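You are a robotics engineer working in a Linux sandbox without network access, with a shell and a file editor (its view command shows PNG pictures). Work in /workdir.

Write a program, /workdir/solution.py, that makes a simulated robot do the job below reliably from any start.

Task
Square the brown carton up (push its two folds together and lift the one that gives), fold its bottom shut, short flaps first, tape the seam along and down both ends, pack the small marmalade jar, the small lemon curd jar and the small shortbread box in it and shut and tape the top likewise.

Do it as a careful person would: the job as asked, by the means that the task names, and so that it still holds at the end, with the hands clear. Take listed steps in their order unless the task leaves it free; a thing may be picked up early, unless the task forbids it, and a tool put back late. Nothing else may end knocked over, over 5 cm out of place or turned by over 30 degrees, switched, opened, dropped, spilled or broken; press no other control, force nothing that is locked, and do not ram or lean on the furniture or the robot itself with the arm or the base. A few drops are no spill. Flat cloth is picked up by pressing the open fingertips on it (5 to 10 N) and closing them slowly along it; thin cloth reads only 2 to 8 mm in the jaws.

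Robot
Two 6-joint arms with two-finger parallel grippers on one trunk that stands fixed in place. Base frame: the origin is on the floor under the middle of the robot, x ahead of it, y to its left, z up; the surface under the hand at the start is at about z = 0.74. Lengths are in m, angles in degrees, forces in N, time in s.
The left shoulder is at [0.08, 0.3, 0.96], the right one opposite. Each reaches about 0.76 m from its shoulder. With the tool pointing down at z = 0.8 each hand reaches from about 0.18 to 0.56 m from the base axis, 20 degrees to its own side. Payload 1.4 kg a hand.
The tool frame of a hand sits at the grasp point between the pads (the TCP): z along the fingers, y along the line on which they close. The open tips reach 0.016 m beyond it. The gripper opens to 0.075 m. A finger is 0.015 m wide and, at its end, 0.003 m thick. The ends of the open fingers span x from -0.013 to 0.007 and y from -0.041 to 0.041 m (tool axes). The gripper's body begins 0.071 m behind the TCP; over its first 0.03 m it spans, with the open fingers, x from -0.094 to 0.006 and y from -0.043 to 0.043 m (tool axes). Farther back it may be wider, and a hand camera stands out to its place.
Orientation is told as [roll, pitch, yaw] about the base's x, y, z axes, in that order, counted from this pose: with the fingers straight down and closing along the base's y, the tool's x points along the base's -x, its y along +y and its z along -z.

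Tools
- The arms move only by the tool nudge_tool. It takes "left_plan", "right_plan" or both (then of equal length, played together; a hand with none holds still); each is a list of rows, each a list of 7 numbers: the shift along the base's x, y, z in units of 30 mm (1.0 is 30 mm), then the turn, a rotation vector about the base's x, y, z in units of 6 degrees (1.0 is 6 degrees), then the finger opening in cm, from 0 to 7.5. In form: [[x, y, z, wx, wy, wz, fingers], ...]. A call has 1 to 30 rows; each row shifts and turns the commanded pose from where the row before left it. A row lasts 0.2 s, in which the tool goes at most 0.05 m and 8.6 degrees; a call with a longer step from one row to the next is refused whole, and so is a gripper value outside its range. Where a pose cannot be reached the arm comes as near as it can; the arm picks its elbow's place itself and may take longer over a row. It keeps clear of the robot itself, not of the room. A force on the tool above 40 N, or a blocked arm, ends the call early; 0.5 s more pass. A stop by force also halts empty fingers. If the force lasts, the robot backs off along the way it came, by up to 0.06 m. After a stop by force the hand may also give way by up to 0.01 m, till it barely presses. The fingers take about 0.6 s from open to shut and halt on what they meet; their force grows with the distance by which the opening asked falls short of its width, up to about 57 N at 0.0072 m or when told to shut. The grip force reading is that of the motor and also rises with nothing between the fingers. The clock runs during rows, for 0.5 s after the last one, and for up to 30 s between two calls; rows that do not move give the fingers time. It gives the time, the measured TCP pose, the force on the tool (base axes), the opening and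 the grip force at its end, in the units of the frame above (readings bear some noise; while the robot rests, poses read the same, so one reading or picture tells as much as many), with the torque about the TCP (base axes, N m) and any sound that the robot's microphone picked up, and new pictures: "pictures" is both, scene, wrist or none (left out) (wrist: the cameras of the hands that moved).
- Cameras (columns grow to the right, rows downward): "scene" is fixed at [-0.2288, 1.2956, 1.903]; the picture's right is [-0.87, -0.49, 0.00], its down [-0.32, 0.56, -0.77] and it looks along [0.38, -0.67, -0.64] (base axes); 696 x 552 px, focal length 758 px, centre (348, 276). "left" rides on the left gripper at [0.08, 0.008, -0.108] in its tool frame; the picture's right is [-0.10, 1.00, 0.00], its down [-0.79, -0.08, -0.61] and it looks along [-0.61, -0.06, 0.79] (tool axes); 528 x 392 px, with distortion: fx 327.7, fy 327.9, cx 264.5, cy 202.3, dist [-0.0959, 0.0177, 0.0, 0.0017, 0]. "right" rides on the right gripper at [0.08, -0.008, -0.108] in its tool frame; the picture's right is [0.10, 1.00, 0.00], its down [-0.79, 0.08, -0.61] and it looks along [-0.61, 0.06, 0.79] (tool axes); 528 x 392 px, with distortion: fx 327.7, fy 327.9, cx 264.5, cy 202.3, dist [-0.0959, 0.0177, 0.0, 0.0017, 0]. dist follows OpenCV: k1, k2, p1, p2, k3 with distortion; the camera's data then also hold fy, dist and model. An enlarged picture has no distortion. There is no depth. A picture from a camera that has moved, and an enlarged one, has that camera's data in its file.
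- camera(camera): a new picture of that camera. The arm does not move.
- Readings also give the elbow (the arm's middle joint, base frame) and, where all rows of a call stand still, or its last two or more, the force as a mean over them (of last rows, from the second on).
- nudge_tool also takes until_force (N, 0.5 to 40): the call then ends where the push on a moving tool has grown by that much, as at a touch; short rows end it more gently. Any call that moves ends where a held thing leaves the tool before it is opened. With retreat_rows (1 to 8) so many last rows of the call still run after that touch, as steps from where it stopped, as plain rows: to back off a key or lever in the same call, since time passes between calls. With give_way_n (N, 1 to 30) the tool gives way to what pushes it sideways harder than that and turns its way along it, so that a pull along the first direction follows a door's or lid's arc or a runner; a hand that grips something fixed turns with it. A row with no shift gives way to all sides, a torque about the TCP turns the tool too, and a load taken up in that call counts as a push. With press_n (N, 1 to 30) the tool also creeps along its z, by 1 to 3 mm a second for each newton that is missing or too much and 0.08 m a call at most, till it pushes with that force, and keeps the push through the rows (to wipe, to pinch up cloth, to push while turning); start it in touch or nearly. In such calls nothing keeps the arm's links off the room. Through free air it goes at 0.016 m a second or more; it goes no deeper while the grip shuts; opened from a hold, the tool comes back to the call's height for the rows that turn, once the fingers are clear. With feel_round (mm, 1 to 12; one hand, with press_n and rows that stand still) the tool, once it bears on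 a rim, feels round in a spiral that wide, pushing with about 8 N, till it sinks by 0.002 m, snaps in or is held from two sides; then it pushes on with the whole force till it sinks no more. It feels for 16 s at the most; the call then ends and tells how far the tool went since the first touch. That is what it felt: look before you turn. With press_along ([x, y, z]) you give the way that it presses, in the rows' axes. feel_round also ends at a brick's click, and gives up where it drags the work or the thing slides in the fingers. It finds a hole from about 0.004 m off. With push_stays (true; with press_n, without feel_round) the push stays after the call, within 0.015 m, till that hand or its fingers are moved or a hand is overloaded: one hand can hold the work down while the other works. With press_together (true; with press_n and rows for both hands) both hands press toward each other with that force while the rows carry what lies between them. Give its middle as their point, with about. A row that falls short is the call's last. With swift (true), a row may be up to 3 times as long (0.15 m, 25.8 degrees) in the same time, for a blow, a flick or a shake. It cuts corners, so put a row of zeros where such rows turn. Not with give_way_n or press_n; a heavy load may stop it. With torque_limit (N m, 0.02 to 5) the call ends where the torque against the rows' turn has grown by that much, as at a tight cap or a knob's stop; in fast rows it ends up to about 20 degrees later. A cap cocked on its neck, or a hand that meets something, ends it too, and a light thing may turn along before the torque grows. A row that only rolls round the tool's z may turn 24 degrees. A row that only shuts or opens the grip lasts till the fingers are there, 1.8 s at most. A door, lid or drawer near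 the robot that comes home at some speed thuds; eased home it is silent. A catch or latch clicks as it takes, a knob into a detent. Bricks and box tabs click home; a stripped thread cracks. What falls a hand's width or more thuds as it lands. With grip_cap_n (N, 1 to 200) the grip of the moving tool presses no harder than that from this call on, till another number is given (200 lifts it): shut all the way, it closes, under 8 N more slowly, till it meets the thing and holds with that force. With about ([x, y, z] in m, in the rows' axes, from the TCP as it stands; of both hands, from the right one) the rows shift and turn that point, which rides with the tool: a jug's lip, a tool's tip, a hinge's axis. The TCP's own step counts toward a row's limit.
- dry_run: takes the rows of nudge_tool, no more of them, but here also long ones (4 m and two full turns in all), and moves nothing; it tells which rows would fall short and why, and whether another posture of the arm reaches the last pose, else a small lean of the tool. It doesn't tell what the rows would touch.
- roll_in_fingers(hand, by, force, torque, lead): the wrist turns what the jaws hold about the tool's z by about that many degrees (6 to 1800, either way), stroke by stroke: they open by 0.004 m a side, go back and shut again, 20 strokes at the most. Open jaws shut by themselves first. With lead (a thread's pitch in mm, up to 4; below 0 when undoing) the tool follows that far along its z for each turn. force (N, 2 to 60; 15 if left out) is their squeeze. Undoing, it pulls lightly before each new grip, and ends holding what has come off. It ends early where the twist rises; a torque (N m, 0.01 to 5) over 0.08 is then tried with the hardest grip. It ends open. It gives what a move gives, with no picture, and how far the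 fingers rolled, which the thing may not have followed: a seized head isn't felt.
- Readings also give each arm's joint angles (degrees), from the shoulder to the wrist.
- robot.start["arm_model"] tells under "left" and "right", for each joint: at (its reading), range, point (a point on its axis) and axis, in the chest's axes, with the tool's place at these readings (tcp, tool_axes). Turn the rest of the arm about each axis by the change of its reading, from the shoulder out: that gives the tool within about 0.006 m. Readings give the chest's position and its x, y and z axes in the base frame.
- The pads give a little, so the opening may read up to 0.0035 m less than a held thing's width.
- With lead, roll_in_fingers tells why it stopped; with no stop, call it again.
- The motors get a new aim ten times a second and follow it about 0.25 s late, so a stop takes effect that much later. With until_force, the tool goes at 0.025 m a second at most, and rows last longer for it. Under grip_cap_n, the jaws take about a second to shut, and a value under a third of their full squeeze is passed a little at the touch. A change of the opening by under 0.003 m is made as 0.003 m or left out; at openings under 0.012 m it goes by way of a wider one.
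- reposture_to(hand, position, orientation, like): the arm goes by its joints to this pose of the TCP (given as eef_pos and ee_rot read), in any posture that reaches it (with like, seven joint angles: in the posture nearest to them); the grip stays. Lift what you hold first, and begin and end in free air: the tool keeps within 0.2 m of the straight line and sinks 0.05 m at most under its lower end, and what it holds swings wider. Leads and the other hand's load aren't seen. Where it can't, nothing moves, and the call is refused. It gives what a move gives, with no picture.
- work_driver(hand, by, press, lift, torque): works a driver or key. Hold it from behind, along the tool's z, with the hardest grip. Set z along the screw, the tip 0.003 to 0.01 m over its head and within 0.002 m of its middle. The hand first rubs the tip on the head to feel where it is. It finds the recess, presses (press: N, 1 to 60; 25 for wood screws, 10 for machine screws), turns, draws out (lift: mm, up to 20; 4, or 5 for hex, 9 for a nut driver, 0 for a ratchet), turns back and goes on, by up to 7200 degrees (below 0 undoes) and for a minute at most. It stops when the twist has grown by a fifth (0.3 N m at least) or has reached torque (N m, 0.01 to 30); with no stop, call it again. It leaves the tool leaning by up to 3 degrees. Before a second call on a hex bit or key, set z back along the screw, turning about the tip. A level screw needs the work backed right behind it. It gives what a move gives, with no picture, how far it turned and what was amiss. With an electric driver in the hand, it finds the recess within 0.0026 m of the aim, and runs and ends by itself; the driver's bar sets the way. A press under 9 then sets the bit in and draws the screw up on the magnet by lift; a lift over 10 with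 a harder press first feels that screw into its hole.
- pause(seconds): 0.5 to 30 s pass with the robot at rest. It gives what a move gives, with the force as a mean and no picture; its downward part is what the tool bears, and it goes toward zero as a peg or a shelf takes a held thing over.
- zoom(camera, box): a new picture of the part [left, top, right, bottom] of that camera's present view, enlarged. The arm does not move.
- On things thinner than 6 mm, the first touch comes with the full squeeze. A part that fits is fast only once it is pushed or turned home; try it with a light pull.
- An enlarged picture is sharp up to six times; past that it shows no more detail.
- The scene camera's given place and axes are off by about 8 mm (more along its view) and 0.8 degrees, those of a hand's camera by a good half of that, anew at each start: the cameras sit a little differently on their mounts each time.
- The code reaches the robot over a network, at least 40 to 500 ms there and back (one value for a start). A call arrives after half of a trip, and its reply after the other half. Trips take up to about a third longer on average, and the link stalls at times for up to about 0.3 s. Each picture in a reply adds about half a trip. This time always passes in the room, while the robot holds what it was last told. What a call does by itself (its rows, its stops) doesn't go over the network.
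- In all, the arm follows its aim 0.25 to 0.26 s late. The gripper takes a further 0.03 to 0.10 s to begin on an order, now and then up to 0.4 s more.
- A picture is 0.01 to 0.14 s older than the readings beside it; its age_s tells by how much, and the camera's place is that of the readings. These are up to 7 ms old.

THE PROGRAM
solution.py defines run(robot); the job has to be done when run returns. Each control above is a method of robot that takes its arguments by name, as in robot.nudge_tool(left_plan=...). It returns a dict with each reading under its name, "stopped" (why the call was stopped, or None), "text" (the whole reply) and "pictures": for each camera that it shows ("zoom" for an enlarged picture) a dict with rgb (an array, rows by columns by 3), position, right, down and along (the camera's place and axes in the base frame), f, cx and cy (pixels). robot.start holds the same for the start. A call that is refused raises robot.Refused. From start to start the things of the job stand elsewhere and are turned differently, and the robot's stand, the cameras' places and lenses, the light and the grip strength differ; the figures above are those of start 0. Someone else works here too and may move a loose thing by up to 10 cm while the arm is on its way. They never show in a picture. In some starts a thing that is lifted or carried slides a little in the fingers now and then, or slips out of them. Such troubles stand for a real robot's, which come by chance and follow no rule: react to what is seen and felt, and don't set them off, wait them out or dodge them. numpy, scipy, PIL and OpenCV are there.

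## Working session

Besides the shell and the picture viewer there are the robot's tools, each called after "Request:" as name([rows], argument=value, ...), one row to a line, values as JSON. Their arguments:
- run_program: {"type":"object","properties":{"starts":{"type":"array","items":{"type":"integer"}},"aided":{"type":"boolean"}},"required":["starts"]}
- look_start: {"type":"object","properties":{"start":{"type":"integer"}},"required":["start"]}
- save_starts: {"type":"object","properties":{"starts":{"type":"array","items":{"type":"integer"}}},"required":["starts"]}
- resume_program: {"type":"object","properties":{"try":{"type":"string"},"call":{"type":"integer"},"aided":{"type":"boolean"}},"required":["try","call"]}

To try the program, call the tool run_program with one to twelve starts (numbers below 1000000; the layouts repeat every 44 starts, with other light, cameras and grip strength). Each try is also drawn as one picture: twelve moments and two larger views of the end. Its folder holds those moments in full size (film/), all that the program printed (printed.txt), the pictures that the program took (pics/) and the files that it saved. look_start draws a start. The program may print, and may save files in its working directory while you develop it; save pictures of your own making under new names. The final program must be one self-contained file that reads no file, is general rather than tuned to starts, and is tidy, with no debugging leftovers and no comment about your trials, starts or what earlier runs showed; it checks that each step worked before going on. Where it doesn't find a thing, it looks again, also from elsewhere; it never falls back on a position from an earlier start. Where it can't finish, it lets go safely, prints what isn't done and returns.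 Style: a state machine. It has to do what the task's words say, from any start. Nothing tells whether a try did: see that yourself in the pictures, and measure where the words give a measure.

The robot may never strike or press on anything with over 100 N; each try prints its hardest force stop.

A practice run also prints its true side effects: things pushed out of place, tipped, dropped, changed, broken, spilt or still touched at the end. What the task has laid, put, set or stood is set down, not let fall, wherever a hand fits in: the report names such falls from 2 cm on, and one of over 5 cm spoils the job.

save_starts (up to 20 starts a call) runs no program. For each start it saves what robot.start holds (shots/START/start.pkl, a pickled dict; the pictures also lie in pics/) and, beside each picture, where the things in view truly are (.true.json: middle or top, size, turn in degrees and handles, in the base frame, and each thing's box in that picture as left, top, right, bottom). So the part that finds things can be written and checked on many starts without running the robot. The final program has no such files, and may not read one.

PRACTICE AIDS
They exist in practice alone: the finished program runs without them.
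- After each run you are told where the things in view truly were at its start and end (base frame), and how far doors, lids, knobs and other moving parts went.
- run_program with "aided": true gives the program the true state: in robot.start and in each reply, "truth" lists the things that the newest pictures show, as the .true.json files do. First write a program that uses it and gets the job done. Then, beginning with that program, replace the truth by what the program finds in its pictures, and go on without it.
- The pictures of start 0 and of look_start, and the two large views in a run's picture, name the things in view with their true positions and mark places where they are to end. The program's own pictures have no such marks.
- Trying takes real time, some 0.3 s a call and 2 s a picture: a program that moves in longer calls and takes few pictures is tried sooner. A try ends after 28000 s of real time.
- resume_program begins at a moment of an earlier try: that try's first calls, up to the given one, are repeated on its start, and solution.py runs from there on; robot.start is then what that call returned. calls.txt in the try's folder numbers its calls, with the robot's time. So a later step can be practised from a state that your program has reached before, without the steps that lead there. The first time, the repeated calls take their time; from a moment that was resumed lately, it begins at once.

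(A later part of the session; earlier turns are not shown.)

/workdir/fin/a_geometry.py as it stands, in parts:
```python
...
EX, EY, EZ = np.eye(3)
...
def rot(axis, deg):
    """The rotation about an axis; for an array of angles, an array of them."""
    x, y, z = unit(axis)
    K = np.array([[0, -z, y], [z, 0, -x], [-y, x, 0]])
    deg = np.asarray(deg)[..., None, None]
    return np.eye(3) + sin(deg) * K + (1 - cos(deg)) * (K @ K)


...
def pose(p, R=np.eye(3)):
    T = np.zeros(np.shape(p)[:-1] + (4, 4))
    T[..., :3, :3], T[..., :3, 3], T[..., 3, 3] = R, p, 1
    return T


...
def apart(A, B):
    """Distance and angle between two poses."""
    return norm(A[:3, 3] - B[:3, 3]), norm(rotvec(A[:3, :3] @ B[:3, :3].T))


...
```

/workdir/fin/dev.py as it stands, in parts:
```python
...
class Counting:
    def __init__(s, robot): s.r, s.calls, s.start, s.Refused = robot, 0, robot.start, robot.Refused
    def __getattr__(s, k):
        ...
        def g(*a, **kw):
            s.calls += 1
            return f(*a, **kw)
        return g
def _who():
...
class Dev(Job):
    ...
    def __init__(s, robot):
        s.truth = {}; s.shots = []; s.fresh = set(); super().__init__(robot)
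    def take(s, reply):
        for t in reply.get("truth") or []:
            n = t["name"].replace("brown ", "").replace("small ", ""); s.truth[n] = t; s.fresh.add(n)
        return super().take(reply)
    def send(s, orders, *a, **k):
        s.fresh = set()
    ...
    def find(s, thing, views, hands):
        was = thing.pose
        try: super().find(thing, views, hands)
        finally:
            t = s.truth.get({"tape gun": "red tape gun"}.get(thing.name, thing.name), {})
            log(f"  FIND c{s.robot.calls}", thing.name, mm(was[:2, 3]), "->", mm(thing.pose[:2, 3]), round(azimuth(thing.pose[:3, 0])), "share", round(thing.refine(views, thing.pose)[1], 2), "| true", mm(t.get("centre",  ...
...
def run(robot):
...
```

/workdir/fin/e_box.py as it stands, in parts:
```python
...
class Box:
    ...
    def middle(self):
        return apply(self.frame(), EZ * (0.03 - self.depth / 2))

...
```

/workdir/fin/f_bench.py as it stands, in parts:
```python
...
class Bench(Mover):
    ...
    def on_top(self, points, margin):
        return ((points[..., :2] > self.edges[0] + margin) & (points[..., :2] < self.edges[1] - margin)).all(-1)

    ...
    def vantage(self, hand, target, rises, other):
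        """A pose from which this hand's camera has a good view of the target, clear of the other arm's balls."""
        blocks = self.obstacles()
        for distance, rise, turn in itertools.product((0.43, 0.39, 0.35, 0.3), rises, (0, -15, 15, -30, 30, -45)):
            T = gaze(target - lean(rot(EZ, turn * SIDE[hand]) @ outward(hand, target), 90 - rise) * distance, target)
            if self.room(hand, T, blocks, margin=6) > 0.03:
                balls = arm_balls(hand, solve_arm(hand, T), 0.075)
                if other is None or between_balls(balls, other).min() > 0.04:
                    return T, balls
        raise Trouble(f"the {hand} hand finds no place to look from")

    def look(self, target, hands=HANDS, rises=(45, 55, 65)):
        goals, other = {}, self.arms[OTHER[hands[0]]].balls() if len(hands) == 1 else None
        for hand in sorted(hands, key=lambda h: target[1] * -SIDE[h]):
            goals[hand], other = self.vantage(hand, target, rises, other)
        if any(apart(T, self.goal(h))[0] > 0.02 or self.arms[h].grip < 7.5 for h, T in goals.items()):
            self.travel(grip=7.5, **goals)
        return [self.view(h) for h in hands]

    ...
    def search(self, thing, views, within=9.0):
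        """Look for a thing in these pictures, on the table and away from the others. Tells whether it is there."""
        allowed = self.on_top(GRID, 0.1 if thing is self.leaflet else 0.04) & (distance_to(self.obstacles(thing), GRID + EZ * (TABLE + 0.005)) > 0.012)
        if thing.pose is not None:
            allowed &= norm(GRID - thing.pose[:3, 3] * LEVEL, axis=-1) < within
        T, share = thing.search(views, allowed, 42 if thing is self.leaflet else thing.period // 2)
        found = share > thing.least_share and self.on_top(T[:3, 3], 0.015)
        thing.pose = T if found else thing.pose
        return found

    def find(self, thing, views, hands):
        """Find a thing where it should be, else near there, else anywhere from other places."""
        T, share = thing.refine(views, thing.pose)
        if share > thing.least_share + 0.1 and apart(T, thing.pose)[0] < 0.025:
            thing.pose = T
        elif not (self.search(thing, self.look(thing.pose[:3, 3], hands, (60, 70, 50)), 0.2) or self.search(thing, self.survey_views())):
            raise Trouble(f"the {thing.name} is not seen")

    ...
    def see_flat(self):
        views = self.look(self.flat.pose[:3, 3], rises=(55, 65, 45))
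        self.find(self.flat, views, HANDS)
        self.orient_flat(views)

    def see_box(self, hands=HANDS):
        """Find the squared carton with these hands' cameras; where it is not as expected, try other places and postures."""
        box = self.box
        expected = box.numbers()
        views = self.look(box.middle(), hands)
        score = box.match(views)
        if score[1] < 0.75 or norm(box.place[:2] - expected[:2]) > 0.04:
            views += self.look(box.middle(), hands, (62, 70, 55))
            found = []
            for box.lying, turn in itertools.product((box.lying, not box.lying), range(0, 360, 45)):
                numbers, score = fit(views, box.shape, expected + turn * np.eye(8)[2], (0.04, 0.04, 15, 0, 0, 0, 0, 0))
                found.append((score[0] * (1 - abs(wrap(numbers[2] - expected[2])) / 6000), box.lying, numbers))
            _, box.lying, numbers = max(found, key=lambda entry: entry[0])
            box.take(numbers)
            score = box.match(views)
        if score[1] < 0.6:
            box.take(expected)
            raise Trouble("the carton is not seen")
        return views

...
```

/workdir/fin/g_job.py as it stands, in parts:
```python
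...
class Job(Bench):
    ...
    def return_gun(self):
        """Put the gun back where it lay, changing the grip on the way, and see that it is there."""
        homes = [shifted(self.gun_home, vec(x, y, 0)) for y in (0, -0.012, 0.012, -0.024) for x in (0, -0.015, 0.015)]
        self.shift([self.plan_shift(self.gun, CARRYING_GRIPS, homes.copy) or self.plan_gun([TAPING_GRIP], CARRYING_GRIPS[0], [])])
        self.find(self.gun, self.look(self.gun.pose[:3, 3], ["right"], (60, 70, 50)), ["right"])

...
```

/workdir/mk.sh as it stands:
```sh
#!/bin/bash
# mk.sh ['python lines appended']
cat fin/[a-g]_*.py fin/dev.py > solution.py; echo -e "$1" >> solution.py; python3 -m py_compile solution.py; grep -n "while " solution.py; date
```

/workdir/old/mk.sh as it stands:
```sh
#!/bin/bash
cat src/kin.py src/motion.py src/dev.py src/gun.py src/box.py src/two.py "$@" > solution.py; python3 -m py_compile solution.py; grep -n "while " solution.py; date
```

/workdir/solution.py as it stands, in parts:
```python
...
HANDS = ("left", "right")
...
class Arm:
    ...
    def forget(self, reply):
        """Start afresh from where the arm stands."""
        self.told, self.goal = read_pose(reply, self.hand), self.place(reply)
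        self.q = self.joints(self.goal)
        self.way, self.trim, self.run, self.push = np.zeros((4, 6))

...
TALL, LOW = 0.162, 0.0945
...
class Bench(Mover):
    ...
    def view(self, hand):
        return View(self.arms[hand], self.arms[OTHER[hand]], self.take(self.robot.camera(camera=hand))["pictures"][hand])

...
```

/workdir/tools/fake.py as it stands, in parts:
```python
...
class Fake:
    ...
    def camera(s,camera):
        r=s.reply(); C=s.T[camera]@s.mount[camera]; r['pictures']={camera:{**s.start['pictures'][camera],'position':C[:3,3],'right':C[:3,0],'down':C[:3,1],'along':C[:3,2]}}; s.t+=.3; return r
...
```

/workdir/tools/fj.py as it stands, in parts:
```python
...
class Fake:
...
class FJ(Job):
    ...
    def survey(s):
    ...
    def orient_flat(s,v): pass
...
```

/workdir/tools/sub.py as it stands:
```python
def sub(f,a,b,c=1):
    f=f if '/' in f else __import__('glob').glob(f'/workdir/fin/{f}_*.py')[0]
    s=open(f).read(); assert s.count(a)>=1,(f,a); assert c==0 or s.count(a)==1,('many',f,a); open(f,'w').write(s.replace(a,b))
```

Request:
run_program(starts=[1,6,8,10], aided=true)

```text
start 1: the program ran to its end; ended at 32 s after 30 calls; force stops 0; side effects: none; picture: runs/070_start1/film.png
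truly, at the start (base frame, m): brown carton middle [0.401, -0.012, 0.742], turned -84.0 degrees; small marmalade jar middle [0.409, 0.287, 0.771], turned -55.0 degrees; brown carton inside top [0.362, -0.016, 0.813], turned -84.0 degrees; small lemon curd jar middle [0.566, 0.194, 0.771], turned -45.0 degrees; small shortbread box middle [0.426, -0.307, 0.76], turned 155.0 degrees; brown carton back bottom flap middle [0.335, -0.159, 0.751], turned to 0.0 degrees (shut 90.0, open 0.0); brown carton back wall middle [0.416, -0.151, 0.751], turned to 178.0 degrees (shut 90.0, open 0.0); brown carton front bottom flap middle [0.32, -0.02, 0.742], turned to 0.0 degrees (shut 90.0, open 0.0); brown carton left bottom flap middle [0.321, 0.01, 0.748], turned to 0.0 degrees (shut 90.0, open 0.0); brown carton left wall middle [0.398, 0.018, 0.748], turned to 2.0 degrees (shut 90.0, open 0.0); brown carton back top flap middle [0.497, -0.142, 0.751], turned to 0.0 degrees (shut 90.0, open 0.0); brown carton front top flap middle [0.482, -0.003, 0.742], turned to 0.0 degrees (shut 90.0, open 0.0); brown carton left top flap middle [0.475, 0.026, 0.748], turned to 0.0 degrees (shut 90.0, open 0.0); red tape gun middle [0.443, -0.441, 0.769], turned 3.0 degrees
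truly, at the end (base frame, m): brown carton middle [0.401, -0.012, 0.742], turned -84.0 degrees; small marmalade jar middle [0.409, 0.287, 0.771], turned -55.0 degrees; brown carton inside top [0.362, -0.016, 0.813], turned -84.0 degrees; small lemon curd jar middle [0.566, 0.194, 0.771], turned -45.0 degrees; small shortbread box middle [0.426, -0.307, 0.76], turned 155.0 degrees; brown carton left bottom flap middle [0.321, 0.01, 0.748], turned to 0.0 degrees (shut 90.0, open 0.0); brown carton front bottom flap middle [0.32, -0.02, 0.742], turned to 0.0 degrees (shut 90.0, open 0.0); brown carton left wall middle [0.398, 0.018, 0.748], turned to 2.0 degrees (shut 90.0, open 0.0); brown carton back bottom flap middle [0.335, -0.159, 0.751], turned to 0.0 degrees (shut 90.0, open 0.0); red tape gun middle [0.443, -0.441, 0.769], turned 3.0 degrees; brown carton left top flap middle [0.475, 0.026, 0.748], turned to 0.0 degrees (shut 90.0, open 0.0); brown carton back wall middle [0.416, -0.151, 0.751], turned to 178.0 degrees (shut 90.0, open 0.0); brown carton front top flap middle [0.482, -0.003, 0.742], turned to 0.0 degrees (shut 90.0, open 0.0); brown carton back top flap middle [0.497, -0.142, 0.751], turned to 0.0 degrees (shut 90.0, open 0.0)
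truly, parts that move: brown carton back bottom flap turns from 90 (shut) to 0 (open) degrees: 0 at the start, 0 to 0 on the way, 0 at the end; brown carton back wall turns from 90 (shut) to 0 (open) degrees: 178 at the start, 178 to 178 on the way, 178 at the end; brown carton front bottom flap turns from 90 (shut) to 0 (open) degrees: 0 at the start, 0 to 0 on the way, 0 at the end; brown carton left bottom flap turns from 90 (shut) to 0 (open) degrees: 0 at the start, 0 to 0 on the way, 0 at the end; brown carton left wall turns from 90 (shut) to 0 (open) degrees: 2 at the start, 2 to 2 on the way, 2 at the end; brown carton back top flap turns from 90 (shut) to 0 (open) degrees: 0 at the start, 0 to 0 on the way, 0 at the end; brown carton front top flap turns from 90 (shut) to 0 (open) degrees: 0 at the start, 0 to 0 on the way, 0 at the end; brown carton left top flap turns from 90 (shut) to 0 (open) degrees: 0 at the start, 0 to 0 on the way, 0 at the end
tion.py", line 1899, in run
    try: J.run()
         ~~~~~^^
  File "solution.py", line 1251, in run
    state()
    ~~~~~^^
  File "solution.py", line 1340, in survey
    arm.goal = arm.place(self.last)
               ~~~~~~~~~^^^^^^^^^^^
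  File "solution.py", line 320, in place
    q = self.joints(read_pose(reply, self.hand))
                    ~~~~~~~~~^^^^^^^^^^^^^^^^^^
  File "solution.py", line 278, in read_pose
    R = Rotation.from_euler("xyz", reply[hand + "_ee_rot"], degrees=True).as_matrix() @ DOWN
                                   ~~~~~^^^^^^^^^^^^^^^^^^
KeyError: 'left_ee_rot'

start 6: the program ran to its end; ended at 29 s after 30 calls; force stops 0; side effects: none; picture: runs/070_start6/film.png
truly, at the start (base frame, m): brown carton middle [0.4, 0.184, 0.742], turned -76.0 degrees; small marmalade jar middle [0.262, 0.316, 0.771], turned -128.0 degrees; brown carton inside top [0.362, 0.174, 0.813], turned -76.0 degrees; small lemon curd jar middle [0.536, 0.283, 0.771], turned -78.0 degrees; small shortbread box middle [0.45, -0.167, 0.76], turned -5.0 degrees; brown carton back bottom flap middle [0.355, 0.028, 0.751], turned to 0.0 degrees (shut 90.0, open 0.0); brown carton left bottom flap middle [0.318, 0.194, 0.748], turned to 0.0 degrees (shut 90.0, open 0.0); brown carton left wall middle [0.393, 0.213, 0.748], turned to 2.0 degrees (shut 90.0, open 0.0); brown carton front bottom flap middle [0.321, 0.164, 0.742], turned to 0.0 degrees (shut 90.0, open 0.0); brown carton back wall middle [0.434, 0.048, 0.751], turned to 178.0 degrees (shut 90.0, open 0.0); brown carton left top flap middle [0.468, 0.232, 0.748], turned to 0.0 degrees (shut 90.0, open 0.0); brown carton front top flap middle [0.479, 0.204, 0.742], turned to 0.0 degrees (shut 90.0, open 0.0); brown carton back top flap middle [0.513, 0.068, 0.751], turned to 0.0 degrees (shut 90.0, open 0.0); red tape gun middle [0.368, -0.348, 0.769], turned -14.0 degrees
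truly, at the end (base frame, m): brown carton middle [0.4, 0.184, 0.742], turned -76.0 degrees; small marmalade jar middle [0.262, 0.316, 0.771], turned -128.0 degrees; brown carton inside top [0.362, 0.174, 0.813], turned -76.0 degrees; small lemon curd jar middle [0.536, 0.283, 0.771], turned -78.0 degrees; small shortbread box middle [0.45, -0.167, 0.76], turned -5.0 degrees; red tape gun middle [0.368, -0.348, 0.769], turned -14.0 degrees; brown carton back bottom flap middle [0.355, 0.028, 0.751], turned to 0.0 degrees (shut 90.0, open 0.0); brown carton front bottom flap middle [0.321, 0.164, 0.742], turned to 0.0 degrees (shut 90.0, open 0.0); brown carton left bottom flap middle [0.318, 0.194, 0.748], turned to 0.0 degrees (shut 90.0, open 0.0); brown carton back wall middle [0.434, 0.048, 0.751], turned to 178.0 degrees (shut 90.0, open 0.0); brown carton left wall middle [0.393, 0.213, 0.748], turned to 2.0 degrees (shut 90.0, open 0.0); brown carton back top flap middle [0.513, 0.068, 0.751], turned to 0.0 degrees (shut 90.0, open 0.0); brown carton front top flap middle [0.479, 0.204, 0.742], turned to 0.0 degrees (shut 90.0, open 0.0); brown carton left top flap middle [0.468, 0.232, 0.748], turned to 0.0 degrees (shut 90.0, open 0.0)
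truly, parts that move: brown carton back bottom flap turns from 90 (shut) to 0 (open) degrees: 0 at the start, 0 to 0 on the way, 0 at the end; brown carton left bottom flap turns from 90 (shut) to 0 (open) degrees: 0 at the start, 0 to 0 on the way, 0 at the end; brown carton left wall turns from 90 (shut) to 0 (open) degrees: 2 at the start, 2 to 2 on the way, 2 at the end; brown carton front bottom flap turns from 90 (shut) to 0 (open) degrees: 0 at the start, 0 to 0 on the way, 0 at the end; brown carton back wall turns from 90 (shut) to 0 (open) degrees: 178 at the start, 178 to 178 on the way, 178 at the end; brown carton left top flap turns from 90 (shut) to 0 (open) degrees: 0 at the start, 0 to 0 on the way, 0 at the end; brown carton front top flap turns from 90 (shut) to 0 (open) degrees: 0 at the start, 0 to 0 on the way, 0 at the end; brown carton back top flap turns from 90 (shut) to 0 (open) degrees: 0 at the start, 0 to 0 on the way, 0 at the end
tion.py", line 1899, in run
    try: J.run()
         ~~~~~^^
  File "solution.py", line 1251, in run
    state()
    ~~~~~^^
  File "solution.py", line 1340, in survey
    arm.goal = arm.place(self.last)
               ~~~~~~~~~^^^^^^^^^^^
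  File "solution.py", line 320, in place
    q = self.joints(read_pose(reply, self.hand))
                    ~~~~~~~~~^^^^^^^^^^^^^^^^^^
  File "solution.py", line 278, in read_pose
    R = Rotation.from_euler("xyz", reply[hand + "_ee_rot"], degrees=True).as_matrix() @ DOWN
                                   ~~~~~^^^^^^^^^^^^^^^^^^
KeyError: 'left_ee_rot'

start 8: the program ran to its end; ended at 32 s after 30 calls; force stops 0; side effects: none; picture: runs/070_start8/film.png
truly, at the start (base frame, m): brown carton middle [0.379, 0.066, 0.742], turned -78.0 degrees; small marmalade jar middle [0.578, 0.084, 0.771], turned -59.0 degrees; brown carton inside top [0.341, 0.058, 0.813], turned -78.0 degrees; small lemon curd jar middle [0.444, 0.236, 0.771], turned -20.0 degrees; small shortbread box middle [0.443, -0.227, 0.76], turned -9.0 degrees; brown carton left wall middle [0.373, 0.096, 0.748], turned to 2.0 degrees (shut 90.0, open 0.0); brown carton left bottom flap middle [0.297, 0.08, 0.748], turned to 0.0 degrees (shut 90.0, open 0.0); brown carton left top flap middle [0.449, 0.112, 0.748], turned to 0.0 degrees (shut 90.0, open 0.0); brown carton front bottom flap middle [0.3, 0.049, 0.742], turned to 0.0 degrees (shut 90.0, open 0.0); brown carton front top flap middle [0.459, 0.083, 0.742], turned to 0.0 degrees (shut 90.0, open 0.0); brown carton back bottom flap middle [0.329, -0.087, 0.751], turned to 0.0 degrees (shut 90.0, open 0.0); brown carton back wall middle [0.408, -0.07, 0.751], turned to 178.0 degrees (shut 90.0, open 0.0); brown carton back top flap middle [0.488, -0.053, 0.751], turned to 0.0 degrees (shut 90.0, open 0.0); red tape gun middle [0.444, -0.361, 0.769], turned 6.0 degrees; carton leaflet middle [0.757, 0.042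, 0.873], turned -88.0 degrees
truly, at the end (base frame, m): brown carton middle [0.379, 0.066, 0.742], turned -78.0 degrees; small marmalade jar middle [0.578, 0.084, 0.771], turned -59.0 degrees; brown carton inside top [0.341, 0.058, 0.813], turned -78.0 degrees; small lemon curd jar middle [0.444, 0.236, 0.771], turned -20.0 degrees; small shortbread box middle [0.443, -0.227, 0.76], turned -9.0 degrees; brown carton left bottom flap middle [0.297, 0.08, 0.748], turned to 0.0 degrees (shut 90.0, open 0.0); brown carton front bottom flap middle [0.3, 0.049, 0.742], turned to 0.0 degrees (shut 90.0, open 0.0); brown carton left wall middle [0.373, 0.096, 0.748], turned to 2.0 degrees (shut 90.0, open 0.0); brown carton back bottom flap middle [0.329, -0.087, 0.751], turned to 0.0 degrees (shut 90.0, open 0.0); red tape gun middle [0.444, -0.361, 0.769], turned 6.0 degrees; brown carton back wall middle [0.408, -0.07, 0.751], turned to 178.0 degrees (shut 90.0, open 0.0); brown carton left top flap middle [0.449, 0.112, 0.748], turned to 0.0 degrees (shut 90.0, open 0.0); brown carton front top flap middle [0.459, 0.083, 0.742], turned to 0.0 degrees (shut 90.0, open 0.0); brown carton right wall middle [0.415, -0.1, 0.744], turned to 2.0 degrees (shut 90.0, open 0.0); brown carton back top flap middle [0.488, -0.053, 0.751], turned to 0.0 degrees (shut 90.0, open 0.0)
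truly, parts that move: brown carton left wall turns from 90 (shut) to 0 (open) degrees: 2 at the start, 2 to 2 on the way, 2 at the end; brown carton left bottom flap turns from 90 (shut) to 0 (open) degrees: 0 at the start, 0 to 0 on the way, 0 at the end; brown carton left top flap turns from 90 (shut) to 0 (open) degrees: 0 at the start, 0 to 0 on the way, 0 at the end; brown carton front bottom flap turns from 90 (shut) to 0 (open) degrees: 0 at the start, 0 to 0 on the way, 0 at the end; brown carton front top flap turns from 90 (shut) to 0 (open) degrees: 0 at the start, 0 to 0 on the way, 0 at the end; brown carton back bottom flap turns from 90 (shut) to 0 (open) degrees: 0 at the start, 0 to 0 on the way, 0 at the end; brown carton back wall turns from 90 (shut) to 0 (open) degrees: 178 at the start, 178 to 178 on the way, 178 at the end; brown carton back top flap turns from 90 (shut) to 0 (open) degrees: 0 at the start, 0 to 0 on the way, 0 at the end
tion.py", line 1899, in run
    try: J.run()
         ~~~~~^^
  File "solution.py", line 1251, in run
    state()
    ~~~~~^^
  File "solution.py", line 1340, in survey
    arm.goal = arm.place(self.last)
               ~~~~~~~~~^^^^^^^^^^^
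  File "solution.py", line 320, in place
    q = self.joints(read_pose(reply, self.hand))
                    ~~~~~~~~~^^^^^^^^^^^^^^^^^^
  File "solution.py", line 278, in read_pose
    R = Rotation.from_euler("xyz", reply[hand + "_ee_rot"], degrees=True).as_matrix() @ DOWN
                                   ~~~~~^^^^^^^^^^^^^^^^^^
KeyError: 'left_ee_rot'

start 10: the program ran to its end; ended at 38 s after 30 calls; force stops 0; side effects: none; picture: runs/070_start10/film.png
truly, at the start (base frame, m): brown carton middle [0.44, 0.08, 0.742], turned -89.0 degrees; small marmalade jar middle [0.542, 0.333, 0.771], turned -133.0 degrees; brown carton inside top [0.4, 0.079, 0.813], turned -89.0 degrees; small lemon curd jar middle [0.637, -0.038, 0.771], turned 111.0 degrees; small shortbread box middle [0.524, -0.236, 0.76], turned 161.0 degrees; brown carton left bottom flap middle [0.362, 0.108, 0.748], turned to 0.0 degrees (shut 90.0, open 0.0); brown carton front bottom flap middle [0.358, 0.078, 0.742], turned to 0.0 degrees (shut 90.0, open 0.0); brown carton left wall middle [0.439, 0.11, 0.748], turned to 2.0 degrees (shut 90.0, open 0.0); brown carton left top flap middle [0.516, 0.111, 0.748], turned to 0.0 degrees (shut 90.0, open 0.0); brown carton back bottom flap middle [0.361, -0.062, 0.751], turned to 0.0 degrees (shut 90.0, open 0.0); brown carton front top flap middle [0.521, 0.081, 0.742], turned to 0.0 degrees (shut 90.0, open 0.0); brown carton back wall middle [0.442, -0.06, 0.751], turned to 178.0 degrees (shut 90.0, open 0.0); brown carton right bottom flap middle [0.366, -0.092, 0.744], turned to -0.0 degrees (shut 90.0, open 0.0); brown carton right wall middle [0.443, -0.09, 0.744], turned to 2.0 degrees (shut 90.0, open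 0.0); red tape gun middle [0.561, -0.406, 0.769], turned 3.0 degrees; brown carton back top flap middle [0.524, -0.058, 0.751], turned to 0.0 degrees (shut 90.0, open 0.0)
truly, at the end (base frame, m): brown carton middle [0.44, 0.08, 0.742], turned -89.0 degrees; small marmalade jar middle [0.542, 0.333, 0.771], turned -133.0 degrees; brown carton inside top [0.4, 0.079, 0.813], turned -89.0 degrees; small lemon curd jar middle [0.637, -0.038, 0.771], turned 111.0 degrees; small shortbread box middle [0.524, -0.236, 0.76], turned 161.0 degrees; brown carton left bottom flap middle [0.362, 0.108, 0.748], turned to 0.0 degrees (shut 90.0, open 0.0); brown carton front bottom flap middle [0.358, 0.078, 0.742], turned to 0.0 degrees (shut 90.0, open 0.0); brown carton back bottom flap middle [0.361, -0.062, 0.751], turned to 0.0 degrees (shut 90.0, open 0.0); brown carton left wall middle [0.439, 0.11, 0.748], turned to 2.0 degrees (shut 90.0, open 0.0); brown carton back wall middle [0.442, -0.06, 0.751], turned to 178.0 degrees (shut 90.0, open 0.0); brown carton right wall middle [0.443, -0.09, 0.744], turned to 2.0 degrees (shut 90.0, open 0.0); brown carton left top flap middle [0.516, 0.111, 0.748], turned to 0.0 degrees (shut 90.0, open 0.0); brown carton front top flap middle [0.521, 0.081, 0.742], turned to 0.0 degrees (shut 90.0, open 0.0); brown carton back top flap middle [0.524, -0.058, 0.751], turned to 0.0 degrees (shut 90.0, open 0.0); brown carton right top flap middle [0.52, -0.089, 0.744], turned to -0.0 degrees (shut 90.0, open 0.0); red tape gun middle [0.561, -0.406, 0.769], turned 3.0 degrees
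truly, parts that move: brown carton left bottom flap turns from 90 (shut) to 0 (open) degrees: 0 at the start, 0 to 0 on the way, 0 at the end; brown carton front bottom flap turns from 90 (shut) to 0 (open) degrees: 0 at the start, 0 to 0 on the way, 0 at the end; brown carton left wall turns from 90 (shut) to 0 (open) degrees: 2 at the start, 2 to 2 on the way, 2 at the end; brown carton left top flap turns from 90 (shut) to 0 (open) degrees: 0 at the start, 0 to 0 on the way, 0 at the end; brown carton back bottom flap turns from 90 (shut) to 0 (open) degrees: 0 at the start, 0 to 0 on the way, 0 at the end; brown carton front top flap turns from 90 (shut) to 0 (open) degrees: 0 at the start, 0 to 0 on the way, 0 at the end; brown carton back wall turns from 90 (shut) to 0 (open) degrees: 178 at the start, 178 to 178 on the way, 178 at the end; brown carton right bottom flap turns from 90 (shut) to 0 (open) degrees: -0 at the start, -0 to -0 on the way, -0 at the end
tion.py", line 1899, in run
    try: J.run()
         ~~~~~^^
  File "solution.py", line 1251, in run
    state()
    ~~~~~^^
  File "solution.py", line 1340, in survey
    arm.goal = arm.place(self.last)
               ~~~~~~~~~^^^^^^^^^^^
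  File "solution.py", line 320, in place
    q = self.joints(read_pose(reply, self.hand))
                    ~~~~~~~~~^^^^^^^^^^^^^^^^^^
  File "solution.py", line 278, in read_pose
    R = Rotation.from_euler("xyz", reply[hand + "_ee_rot"], degrees=True).as_matrix() @ DOWN
                                   ~~~~~^^^^^^^^^^^^^^^^^^
KeyError: 'left_ee_rot'
```

```bash
cd /workdir; python3 - <<'E'
exec(open('/workdir/tools/sub.py').read())
sub('f','self.take(self.robot.camera(camera=hand))["pictures"][hand]','self.robot.camera(camera=hand)["pictures"][hand]')
sub('fin/dev.py','''            s.calls += 1
            return f(*a, **kw)''','''            s.calls += 1
            r = f(*a, **kw); s.on(r)
            return r''')
sub('fin/dev.py','''super().__init__(robot)
    def take(s, reply):''','''super().__init__(robot); robot.on = s.on
    def on(s, reply):''')
sub('fin/dev.py','''        return super().take(reply)
''','')
E
./mk.sh; cat > /tmp/smoke.py <<'E'
# smoke test: real perception on a fake robot that hands back survey pictures
import os,sys,pickle,runpy,time
exec(open('/workdir/tools/fj.py').read().split("JOINT_LAG*=0")[0])
arms,V,tr,pts=survey(1)
os.makedirs('/tmp/fake',exist_ok=True); os.chdir('/tmp/fake')
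G=runpy.run_path('/workdir/solution.py'); Dev=G['Dev']; g=Dev.run.__globals__
R=Fake(1); J=Dev(G['Counting'](R)); J.before=0
it=itertools.cycle(V[2:]); g['Bench'].view=lambda s,h: next(it)
g['calibrate']=lambda *a:None
for a in J.arms.values(): pass
J.arms=dict(arms); 
for h in HANDS: J.arms[h].forget(R.start)
J.survey(); print(J.spot)
t=time.time()
for f in (J.make_room,J.drag_flat,J.square_up):
    try: f()
    except g['Trouble'] as e: print(f.__name__,e)
J.box=g['Box']((.37,0,-85),TALL,True,10)
for f in (J.take_stock,J.see_box):
    try: f()
    except g['Trouble'] as e: print(f.__name__,e)
    J.box=g['Box']((.37,0,-85),TALL,False,10)
print(time.time()-t); print(open('log.txt').read()[-2500:])
E
python3 /tmp/smoke.py 2>&1 | cut -c1-200 | tail -32
```

```text
864:    It is TALL while it stands on its unfolded top flaps and LOW once its bottom is shut. Lying, it has its back wall uppermost.
1628:        """Lay a strip up the right end and along the seam while the left hand holds the carton, and cut it beyond the left end."""
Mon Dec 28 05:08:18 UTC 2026
see_box the left hand finds no place to look from
6.8170576095581055
 a1 f[0, 0, 0] w75 R[5, 1, 2] a1 f[0, 0, 0] w75 
   c9 t25 travel:541<survey_views:1077 L[-1, 2, 4] a1 f[0, 0, 0] w75 R[-3, -1, 4] a1 f[0, 0, 0] w75 
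   c10 t28 travel:541<survey_views:1077 L[-3, -1, -2] a1 f[0, 0, 0] w75 R[-5, -1, -5] a2 f[0, 0, 0] w75 
   c11 t32 travel:541<survey:1347 L[-2, 4, -1] a1 f[0, 0, 0] w75 R[6, -1, -1] a1 f[0, 0, 0] w75 
   c12 t33 travel:541<lift:1175 R[4, -1, -2] a1 f[0, 0, 0] w75 
   c13 t35 travel:541<look:1068 R[-2, 5, 5] a1 f[0, 0, 0] w75 
   c14 t38 travel:541<survey_views:1077 L[-5, 1, -1] a1 f[0, 0, 0] w75 R[-2, 0, -2] a1 f[0, 0, 0] w75 
   c15 t41 travel:541<survey_views:1077 L[5, -3, 5] a2 f[0, 0, 0] w75 R[2, -5, 0] a2 f[0, 0, 0] w75 
   c16 t44 travel:541<survey_views:1077 L[-1, 0, -6] a1 f[0, 0, 0] w75 R[-2, 0, -5] a1 f[0, 0, 0] w75 
   c17 t47 travel:541<survey_views:1077 L[-5, 3, -2] a1 f[0, 0, 0] w75 R[-3, -4, 0] a1 f[0, 0, 0] w75 
   c18 t49 travel:541<survey_views:1077 L[1, 1, 3] a1 f[0, 0, 0] w75 R[0, 2, 1] a1 f[0, 0, 0] w75 
   c19 t52 travel:541<survey_views:1077 L[-2, -4, 0] a2 f[0, 0, 0] w75 R[1, -3, 4] a1 f[0, 0, 0] w75 
   c20 t55 travel:541<survey_views:1077 L[1, 2, 2] a1 f[0, 0, 0] w75 R[0, 2, -1] a1 f[0, 0, 0] w75 
   c21 t58 travel:541<survey_views:1077 L[4, 0, 2] a1 f[0, 0, 0] w75 R[5, 1, 2] a1 f[0, 0, 0] w75 
   c22 t60 travel:541<survey_views:1077 L[-1, 3, 4] a1 f[0, 0, 0] w75 R[-3, -1, 4] a1 f[0, 0, 0] w75 
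   c23 t64 travel:541<survey_views:1077 L[-3, -1, -2] a2 f[0, 0, 0] w75 R[-6, -2, -5] a2 f[0, 0, 0] w75 
  FIND c23 tape gun [438, -442] -> [438, -442] 1 share 0.0 | true [0] None None
   c24 t66 travel:541<lift:1182 R[6, -1, -2] a1 f[0, 0, 0] w75 
   c25 t68 lift:1183<lift:1397 R[-3, 3, -4] a1 f[0, 0, 0] w75 
   c26 t69 settle:552<lift:1184 R[1, -3, 6] a1 f[0, 0, 0] w75 
   c27 t70 settle:552<lift:1184 R[-3, 3, -4] a1 f[0, 0, 0] w75 
   c28 t71 fingers:556<lift:1185 R[-3, 3, -4] a1 f[0, 0, 0] w0 
   c29 t73 fingers:556<lift:1186 R[-3, 3, -4] a1 f[0, 0, 0] w75 
   c30 t76 travel:541<look:1068 R[-4, 2, 4] a1 f[0, 0, 0] w75 L[1, 1, 0] a1 f[0, 0, 0] w75 
  FIND c30 carton [407, -86] -> [405, -80] -84 share 0.93 | true [0] None None
  FIND c30 carton [405, -80] -> [405, -79] 97 share 0.97 | true [0] None None
   c31 t78 travel:541<look:1068 L[2, 4, 4] a1 f[0, 0, 0] w75 R[1, 5, 4] a2 f[0, 0, 0] w75 
   c32 t79 travel:541<look:1068 L[0, 2, 2] a1 f[0, 0, 0] w75 R[-3, 1, 1] a1 f[0, 0, 0] w75 
  BOX c32 exp[370, 0][-85, 10, 0, 0, 0, 0] est[327, -121][-122, 12, 86, 44, -1, 151]  sc[0.65] 1s | no truth
```

```bash
cd /workdir; python3 - <<'E'
exec(open('/workdir/tools/sub.py').read())
sub('f','''        for distance, rise, turn in itertools.product((0.43, 0.39, 0.35, 0.3), rises, (0, -15, 15, -30, 30, -45)):''','''        for rise, distance, turn in itertools.product((*rises, 45, 35), (0.43, 0.39, 0.35), (0, -15, 15, -30, 30, -45)):''')
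sub('f','''        found = share > thing.least_share and self.on_top(T[:3, 3], 0.015)
        thing.pose = T if found else thing.pose
        return found''','''        if share < thing.least_share or not self.on_top(T[:3, 3], 0.015):
            return False
        alike = [T @ pose(0 * EZ, rot(EZ, turn)) for turn in range(0, 360, thing.period)]
        thing.pose = T if thing.pose is None else min(alike, key=lambda U: apart(U, thing.pose)[1])
        return True''')
sub('f','''        views = self.look(self.flat.pose[:3, 3], rises=(55, 65, 45))
        self.find(self.flat, views, HANDS)
        self.orient_flat(views)
''','''        self.find(self.flat, self.look(self.flat.pose[:3, 3], rises=(50,)), HANDS)
''')
sub('f','def look(self, target, hands=HANDS, rises=(45, 55, 65)):','def look(self, target, hands=HANDS, rises=(45, 55)):')
sub('f','self.look(box.middle(), hands, (62, 70, 55))','self.look(box.middle(), hands, (60, 33))')
sub('f','hands, (60, 70, 50)), 0.2)','hands, (65, 55)), 0.2)')
sub('g','["right"], (60, 70, 50))','["right"], (65, 55))')
E
./mk.sh; python3 /tmp/smoke.py 2>&1 | cut -c1-200 | grep -v "^   c" | tail -12; python3 tools/fj.py 1 8
```

```text
864:    It is TALL while it stands on its unfolded top flaps and LOW once its bottom is shut. Lying, it has its back wall uppermost.
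1628:        """Lay a strip up the right end and along the seam while the left hand holds the carton, and cut it beyond the left end."""
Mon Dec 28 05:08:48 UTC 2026
0.6700734577538191
make_room the tape gun is not held right
take_stock the carton is still flat
10.633090019226074
] w75 R[-3, -1, 4] a1 f[0, 0, 0] w75 
  FIND c23 tape gun [438, -442] -> [438, -442] 1 share 0.0 | true [0] None None
  FIND c30 carton [407, -86] -> [405, -80] -84 share 0.93 | true [0] None None
  FIND c30 carton [405, -80] -> [405, -79] -83 share 0.97 | true [0] None None
  BOX c33 exp[370, 0][-85, 10, 0, 0, 0, 0] est[395, -73][175, 41, 23, -4, -35, 17] lying sc[0.65, 0.66] 4s | no truth

== start 1
Done.
1 spot 0.67 t 838 calls 340 pics 97 cpu 16 
== start 8
Done.
8 spot 0.66 t 838 calls 342 pics 97 cpu 20 
```

Request:
run_program(starts=[1,6,8,10], aided=true)

```text
start 1: the program ran to its end; ended at 635 s after 382 calls; force stops 0; side effects: none; picture: runs/071_start1/film.png
truly, at the start (base frame, m): brown carton middle [0.401, -0.012, 0.742], turned -84.0 degrees; small marmalade jar middle [0.409, 0.287, 0.771], turned -55.0 degrees; brown carton inside top [0.362, -0.016, 0.813], turned -84.0 degrees; small lemon curd jar middle [0.566, 0.194, 0.771], turned -45.0 degrees; small shortbread box middle [0.426, -0.307, 0.76], turned 155.0 degrees; brown carton back bottom flap middle [0.335, -0.159, 0.751], turned to 0.0 degrees (shut 90.0, open 0.0); brown carton back wall middle [0.416, -0.151, 0.751], turned to 178.0 degrees (shut 90.0, open 0.0); brown carton front bottom flap middle [0.32, -0.02, 0.742], turned to 0.0 degrees (shut 90.0, open 0.0); brown carton left bottom flap middle [0.321, 0.01, 0.748], turned to 0.0 degrees (shut 90.0, open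 0.0); brown carton left wall middle [0.398, 0.018, 0.748], turned to 2.0 degrees (shut 90.0, open 0.0); brown carton back top flap middle [0.497, -0.142, 0.751], turned to 0.0 degrees (shut 90.0, open 0.0); brown carton front top flap middle [0.482, -0.003, 0.742], turned to 0.0 degrees (shut 90.0, open 0.0); brown carton left top flap middle [0.475, 0.026, 0.748], turned to 0.0 degrees (shut 90.0, open 0.0); red tape gun middle [0.443, -0.441, 0.769], turned 3.0 degrees
truly, at the end (base frame, m): brown carton middle [0.311, -0.005, 0.787], turned 97.0 degrees; small marmalade jar middle [0.42, 0.363, 0.771], turned -55.0 degrees; small lemon curd jar middle [0.347, -0.064, 0.778], turned -39.0 degrees; small shortbread box middle [0.401, -0.02, 0.767], turned -81.0 degrees; brown carton front top flap middle [0.311, -0.005, 0.869], turned to 0.2 degrees (shut 90.0, open 0.0); brown carton right top flap middle [0.37, 0.106, 0.865], turned to -0.0 degrees (shut 90.0, open 0.0); brown carton left top flap middle [0.395, -0.097, 0.865], turned to 0.0 degrees (shut 90.0, open 0.0); brown carton left wall middle [0.395, -0.097, 0.787], turned to 89.6 degrees (shut 90.0, open 0.0); brown carton right wall middle [0.37, 0.106, 0.787], turned to 89.6 degrees (shut 90.0, open 0.0); brown carton back top flap middle [0.455, 0.014, 0.869], turned to -2.6 degrees (shut 90.0, open 0.0); brown carton left bottom flap middle [0.391, -0.061, 0.746], turned to 89.8 degrees (shut 90.0, open 0.0); brown carton right bottom flap middle [0.375, 0.07, 0.746], turned to 89.8 degrees (shut 90.0, open 0.0); brown carton front bottom flap middle [0.347, 0.0, 0.742], turned to 90.2 degrees (shut 90.0, open 0.0); brown carton back wall middle [0.454, 0.014, 0.788], turned to 90.4 degrees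 (shut 90.0, open 0.0); brown carton back bottom flap middle [0.418, 0.009, 0.742], turned to 89.9 degrees (shut 90.0, open 0.0); red tape gun middle [0.389, -0.454, 0.769], turned 37.0 degrees
truly, parts that move: brown carton back bottom flap turns from 90 (shut) to 0 (open) degrees: 0 at the start, -15.4 to 90.3 on the way, 89.9 at the end; brown carton back wall turns from 90 (shut) to 0 (open) degrees: 178 at the start, 45 to 178 on the way, 90.4 at the end; brown carton front bottom flap turns from 90 (shut) to 0 (open) degrees: 0 at the start, 0 to 90.4 on the way, 90.2 at the end; brown carton left bottom flap turns from 90 (shut) to 0 (open) degrees: 0 at the start, 0 to 167.5 on the way, 89.8 at the end; brown carton left wall turns from 90 (shut) to 0 (open) degrees: 2 at the start, 2 to 135 on the way, 89.6 at the end; brown carton back top flap turns from 90 (shut) to 0 (open) degrees: 0 at the start, -15.7 to 4 on the way, -2.6 at the end; brown carton front top flap turns from 90 (shut) to 0 (open) degrees: 0 at the start, -2.1 to 4.1 on the way, 0.2 at the end; brown carton left top flap turns from 90 (shut) to 0 (open) degrees: 0 at the start, 0 to 0 on the way, 0 at the end
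pack: the lemon curd jar is not in the carton
pack: there is no room to move what has to be moved
stopped in pack

start 6: the program ran to its end; ended at 450 s after 264 calls; force stops 0; side effects: none; picture: runs/071_start6/film.png
truly, at the start (base frame, m): brown carton middle [0.4, 0.184, 0.742], turned -76.0 degrees; small marmalade jar middle [0.262, 0.316, 0.771], turned -128.0 degrees; brown carton inside top [0.362, 0.174, 0.813], turned -76.0 degrees; small lemon curd jar middle [0.536, 0.283, 0.771], turned -78.0 degrees; small shortbread box middle [0.45, -0.167, 0.76], turned -5.0 degrees; brown carton back bottom flap middle [0.355, 0.028, 0.751], turned to 0.0 degrees (shut 90.0, open 0.0); brown carton left bottom flap middle [0.318, 0.194, 0.748], turned to 0.0 degrees (shut 90.0, open 0.0); brown carton left wall middle [0.393, 0.213, 0.748], turned to 2.0 degrees (shut 90.0, open 0.0); brown carton front bottom flap middle [0.321, 0.164, 0.742], turned to 0.0 degrees (shut 90.0, open 0.0); brown carton back wall middle [0.434, 0.048, 0.751], turned to 178.0 degrees (shut 90.0, open 0.0); brown carton left top flap middle [0.468, 0.232, 0.748], turned to 0.0 degrees (shut 90.0, open 0.0); brown carton front top flap middle [0.479, 0.204, 0.742], turned to 0.0 degrees (shut 90.0, open 0.0); brown carton back top flap middle [0.513, 0.068, 0.751], turned to 0.0 degrees (shut 90.0, open 0.0); red tape gun middle [0.368, -0.348, 0.769], turned -14.0 degrees
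truly, at the end (base frame, m): brown carton middle [0.462, -0.046, 0.856], turned 111.0 degrees; small marmalade jar middle [0.272, 0.359, 0.771], turned -158.0 degrees; brown carton inside top [0.395, -0.072, 0.896], turned 111.0 degrees; small lemon curd jar middle [0.508, 0.405, 0.771], turned -77.0 degrees; small shortbread box middle [0.233, -0.348, 0.76], turned 61.0 degrees; red tape gun middle [0.498, -0.393, 0.769], turned 132.0 degrees; brown carton back wall middle [0.327, -0.095, 0.856], turned to 91.1 degrees (shut 90.0, open 0.0); brown carton back bottom flap middle [0.36, -0.082, 0.902], turned to 89.8 degrees (shut 90.0, open 0.0); brown carton back top flap middle [0.327, -0.095, 0.775], turned to 0.1 degrees (shut 90.0, open 0.0); brown carton front bottom flap middle [0.429, -0.059, 0.902], turned to 90.1 degrees (shut 90.0, open 0.0); brown carton right wall middle [0.359, 0.025, 0.856], turned to 88.9 degrees (shut 90.0, open 0.0); brown carton front top flap middle [0.462, -0.046, 0.775], turned to 0.2 degrees (shut 90.0, open 0.0); brown carton right bottom flap middle [0.371, -0.009, 0.898], turned to 89.8 degrees (shut 90.0, open 0.0); brown carton right top flap middle [0.359, 0.025, 0.779], turned to 0.3 degrees (shut 90.0, open 0.0)
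truly, parts that move: brown carton back bottom flap turns from 90 (shut) to 0 (open) degrees: 0 at the start, -13.5 to 89.8 on the way, 89.8 at the end; brown carton left bottom flap turns from 90 (shut) to 0 (open) degrees: 0 at the start, 0 to 167 on the way, 90.5 at the end; brown carton left wall turns from 90 (shut) to 0 (open) degrees: 2 at the start, 2 to 135 on the way, 88.9 at the end; brown carton front bottom flap turns from 90 (shut) to 0 (open) degrees: 0 at the start, -1.5 to 90.4 on the way, 90.1 at the end; brown carton back wall turns from 90 (shut) to 0 (open) degrees: 178 at the start, 45 to 178 on the way, 91.1 at the end; brown carton left top flap turns from 90 (shut) to 0 (open) degrees: 0 at the start, 0 to 0 on the way, 0 at the end; brown carton front top flap turns from 90 (shut) to 0 (open) degrees: 0 at the start, -1.2 to 4.3 on the way, 0.2 at the end; brown carton back top flap turns from 90 (shut) to 0 (open) degrees: 0 at the start, -0.7 to 2.1 on the way, 0.1 at the end
make_room: the marmalade jar is not held right
tape: stopped in row 22 (right hand): the held thing left the tool
stopped in tape

start 8: the program ran to its end; ended at 89 s after 60 calls; force stops 0; side effects: none; picture: runs/071_start8/film.png
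truly, at the start (base frame, m): brown carton middle [0.379, 0.066, 0.742], turned -78.0 degrees; small marmalade jar middle [0.578, 0.084, 0.771], turned -59.0 degrees; brown carton inside top [0.341, 0.058, 0.813], turned -78.0 degrees; small lemon curd jar middle [0.444, 0.236, 0.771], turned -20.0 degrees; small shortbread box middle [0.443, -0.227, 0.76], turned -9.0 degrees; brown carton left wall middle [0.373, 0.096, 0.748], turned to 2.0 degrees (shut 90.0, open 0.0); brown carton left bottom flap middle [0.297, 0.08, 0.748], turned to 0.0 degrees (shut 90.0, open 0.0); brown carton left top flap middle [0.449, 0.112, 0.748], turned to 0.0 degrees (shut 90.0, open 0.0); brown carton front bottom flap middle [0.3, 0.049, 0.742], turned to 0.0 degrees (shut 90.0, open 0.0); brown carton front top flap middle [0.459, 0.083, 0.742], turned to 0.0 degrees (shut 90.0, open 0.0); brown carton back bottom flap middle [0.329, -0.087, 0.751], turned to 0.0 degrees (shut 90.0, open 0.0); brown carton back wall middle [0.408, -0.07, 0.751], turned to 178.0 degrees (shut 90.0, open 0.0); brown carton back top flap middle [0.488, -0.053, 0.751], turned to 0.0 degrees (shut 90.0, open 0.0); red tape gun middle [0.444, -0.361, 0.769], turned 6.0 degrees; carton leaflet middle [0.757, 0.042, 0.873], turned -88.0 degrees
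truly, at the end (base frame, m): brown carton middle [0.379, 0.066, 0.742], turned -78.0 degrees; small marmalade jar middle [0.578, 0.084, 0.771], turned -59.0 degrees; brown carton inside top [0.341, 0.058, 0.813], turned -78.0 degrees; small lemon curd jar middle [0.512, 0.22, 0.771], turned -17.0 degrees; small shortbread box middle [0.441, -0.23, 0.76], turned -14.0 degrees; brown carton left top flap middle [0.449, 0.112, 0.748], turned to 0.0 degrees (shut 90.0, open 0.0); brown carton left wall middle [0.373, 0.096, 0.748], turned to 2.0 degrees (shut 90.0, open 0.0); brown carton front top flap middle [0.459, 0.083, 0.742], turned to 0.0 degrees (shut 90.0, open 0.0); brown carton left bottom flap middle [0.297, 0.08, 0.748], turned to 0.0 degrees (shut 90.0, open 0.0); red tape gun middle [0.366, -0.409, 0.769], turned 61.0 degrees; brown carton front bottom flap middle [0.3, 0.049, 0.742], turned to 0.0 degrees (shut 90.0, open 0.0); brown carton back top flap middle [0.488, -0.053, 0.751], turned to 0.0 degrees (shut 90.0, open 0.0); brown carton back wall middle [0.408, -0.07, 0.751], turned to 178.0 degrees (shut 90.0, open 0.0); brown carton right top flap middle [0.491, -0.084, 0.744], turned to -0.0 degrees (shut 90.0, open 0.0); brown carton right wall middle [0.415, -0.1, 0.744], turned to 2.0 degrees (shut 90.0, open 0.0); brown carton back bottom flap middle [0.329, -0.087, 0.751], turned to 0.0 degrees (shut 90.0, open 0.0)
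truly, parts that move: brown carton left wall turns from 90 (shut) to 0 (open) degrees: 2 at the start, 2 to 2 on the way, 2 at the end; brown carton left bottom flap turns from 90 (shut) to 0 (open) degrees: 0 at the start, 0 to 0 on the way, 0 at the end; brown carton left top flap turns from 90 (shut) to 0 (open) degrees: 0 at the start, 0 to 0 on the way, 0 at the end; brown carton front bottom flap turns from 90 (shut) to 0 (open) degrees: 0 at the start, 0 to 0 on the way, 0 at the end; brown carton front top flap turns from 90 (shut) to 0 (open) degrees: 0 at the start, 0 to 0 on the way, 0 at the end; brown carton back bottom flap turns from 90 (shut) to 0 (open) degrees: 0 at the start, 0 to 0 on the way, 0 at the end; brown carton back wall turns from 90 (shut) to 0 (open) degrees: 178 at the start, 178 to 178 on the way, 178 at the end; brown carton back top flap turns from 90 (shut) to 0 (open) degrees: 0 at the start, 0 to 0 on the way, 0 at the end
make_room: stopped in row 4 (right hand): the held thing left the tool
make_room: the lemon curd jar is not held right
stopped in make_room

start 10: the program ran to its end; ended at 219 s after 123 calls; force stops 0; side effects: none; picture: runs/071_start10/film.png
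truly, at the start (base frame, m): brown carton middle [0.44, 0.08, 0.742], turned -89.0 degrees; small marmalade jar middle [0.542, 0.333, 0.771], turned -133.0 degrees; brown carton inside top [0.4, 0.079, 0.813], turned -89.0 degrees; small lemon curd jar middle [0.637, -0.038, 0.771], turned 111.0 degrees; small shortbread box middle [0.524, -0.236, 0.76], turned 161.0 degrees; brown carton left bottom flap middle [0.362, 0.108, 0.748], turned to 0.0 degrees (shut 90.0, open 0.0); brown carton front bottom flap middle [0.358, 0.078, 0.742], turned to 0.0 degrees (shut 90.0, open 0.0); brown carton left wall middle [0.439, 0.11, 0.748], turned to 2.0 degrees (shut 90.0, open 0.0); brown carton left top flap middle [0.516, 0.111, 0.748], turned to 0.0 degrees (shut 90.0, open 0.0); brown carton back bottom flap middle [0.361, -0.062, 0.751], turned to 0.0 degrees (shut 90.0, open 0.0); brown carton front top flap middle [0.521, 0.081, 0.742], turned to 0.0 degrees (shut 90.0, open 0.0); brown carton back wall middle [0.442, -0.06, 0.751], turned to 178.0 degrees (shut 90.0, open 0.0); brown carton right bottom flap middle [0.366, -0.092, 0.744], turned to -0.0 degrees (shut 90.0, open 0.0); brown carton right wall middle [0.443, -0.09, 0.744], turned to 2.0 degrees (shut 90.0, open 0.0); red tape gun middle [0.561, -0.406, 0.769], turned 3.0 degrees; brown carton back top flap middle [0.524, -0.058, 0.751], turned to 0.0 degrees (shut 90.0, open 0.0)
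truly, at the end (base frame, m): brown carton middle [0.314, -0.041, 0.856], turned -81.0 degrees; small marmalade jar middle [0.542, 0.333, 0.771], turned -133.0 degrees; brown carton inside top [0.385, -0.03, 0.896], turned -81.0 degrees; small lemon curd jar middle [0.637, -0.038, 0.771], turned 111.0 degrees; small shortbread box middle [0.51, -0.423, 0.76], turned -120.0 degrees; brown carton back bottom flap middle [0.452, -0.005, 0.938], turned to 1.2 degrees (shut 90.0, open 0.0); brown carton left bottom flap middle [0.367, 0.078, 0.934], turned to -0.2 degrees (shut 90.0, open 0.0); brown carton right bottom flap middle [0.399, -0.124, 0.934], turned to -0.0 degrees (shut 90.0, open 0.0); brown carton back wall middle [0.453, -0.005, 0.856], turned to 84.3 degrees (shut 90.0, open 0.0); brown carton right wall middle [0.4, -0.124, 0.856], turned to 95.7 degrees (shut 90.0, open 0.0); brown carton front bottom flap middle [0.314, -0.041, 0.938], turned to 0.1 degrees (shut 90.0, open 0.0); brown carton left wall middle [0.367, 0.078, 0.856], turned to 95.7 degrees (shut 90.0, open 0.0); brown carton back top flap middle [0.453, -0.005, 0.775], turned to -0.2 degrees (shut 90.0, open 0.0); brown carton right top flap middle [0.399, -0.124, 0.779], turned to -0.0 degrees (shut 90.0, open 0.0); brown carton left top flap middle [0.367, 0.078, 0.779], turned to -0.3 degrees (shut 90.0, open 0.0); brown carton front top flap middle [0.314, -0.041, 0.775], turned to 0.2 degrees (shut 90.0, open 0.0)
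truly, parts that move: brown carton left bottom flap turns from 90 (shut) to 0 (open) degrees: 0 at the start, -0.2 to 11.5 on the way, -0.2 at the end; brown carton front bottom flap turns from 90 (shut) to 0 (open) degrees: 0 at the start, 0 to 0.1 on the way, 0.1 at the end; brown carton left wall turns from 90 (shut) to 0 (open) degrees: 2 at the start, 2 to 135 on the way, 95.7 at the end; brown carton left top flap turns from 90 (shut) to 0 (open) degrees: 0 at the start, -0.3 to 0 on the way, -0.3 at the end; brown carton back bottom flap turns from 90 (shut) to 0 (open) degrees: 0 at the start, -12.5 to 3.6 on the way, 1.2 at the end; brown carton front top flap turns from 90 (shut) to 0 (open) degrees: 0 at the start, -1.8 to 4 on the way, 0.2 at the end; brown carton back wall turns from 90 (shut) to 0 (open) degrees: 178 at the start, 45 to 178 on the way, 84.3 at the end; brown carton right bottom flap turns from 90 (shut) to 0 (open) degrees: -0 at the start, -0 to -0 on the way, -0 at the end
fold_left: the left flap has not folded
fold_left: a row fell short
stopped in fold_left
```

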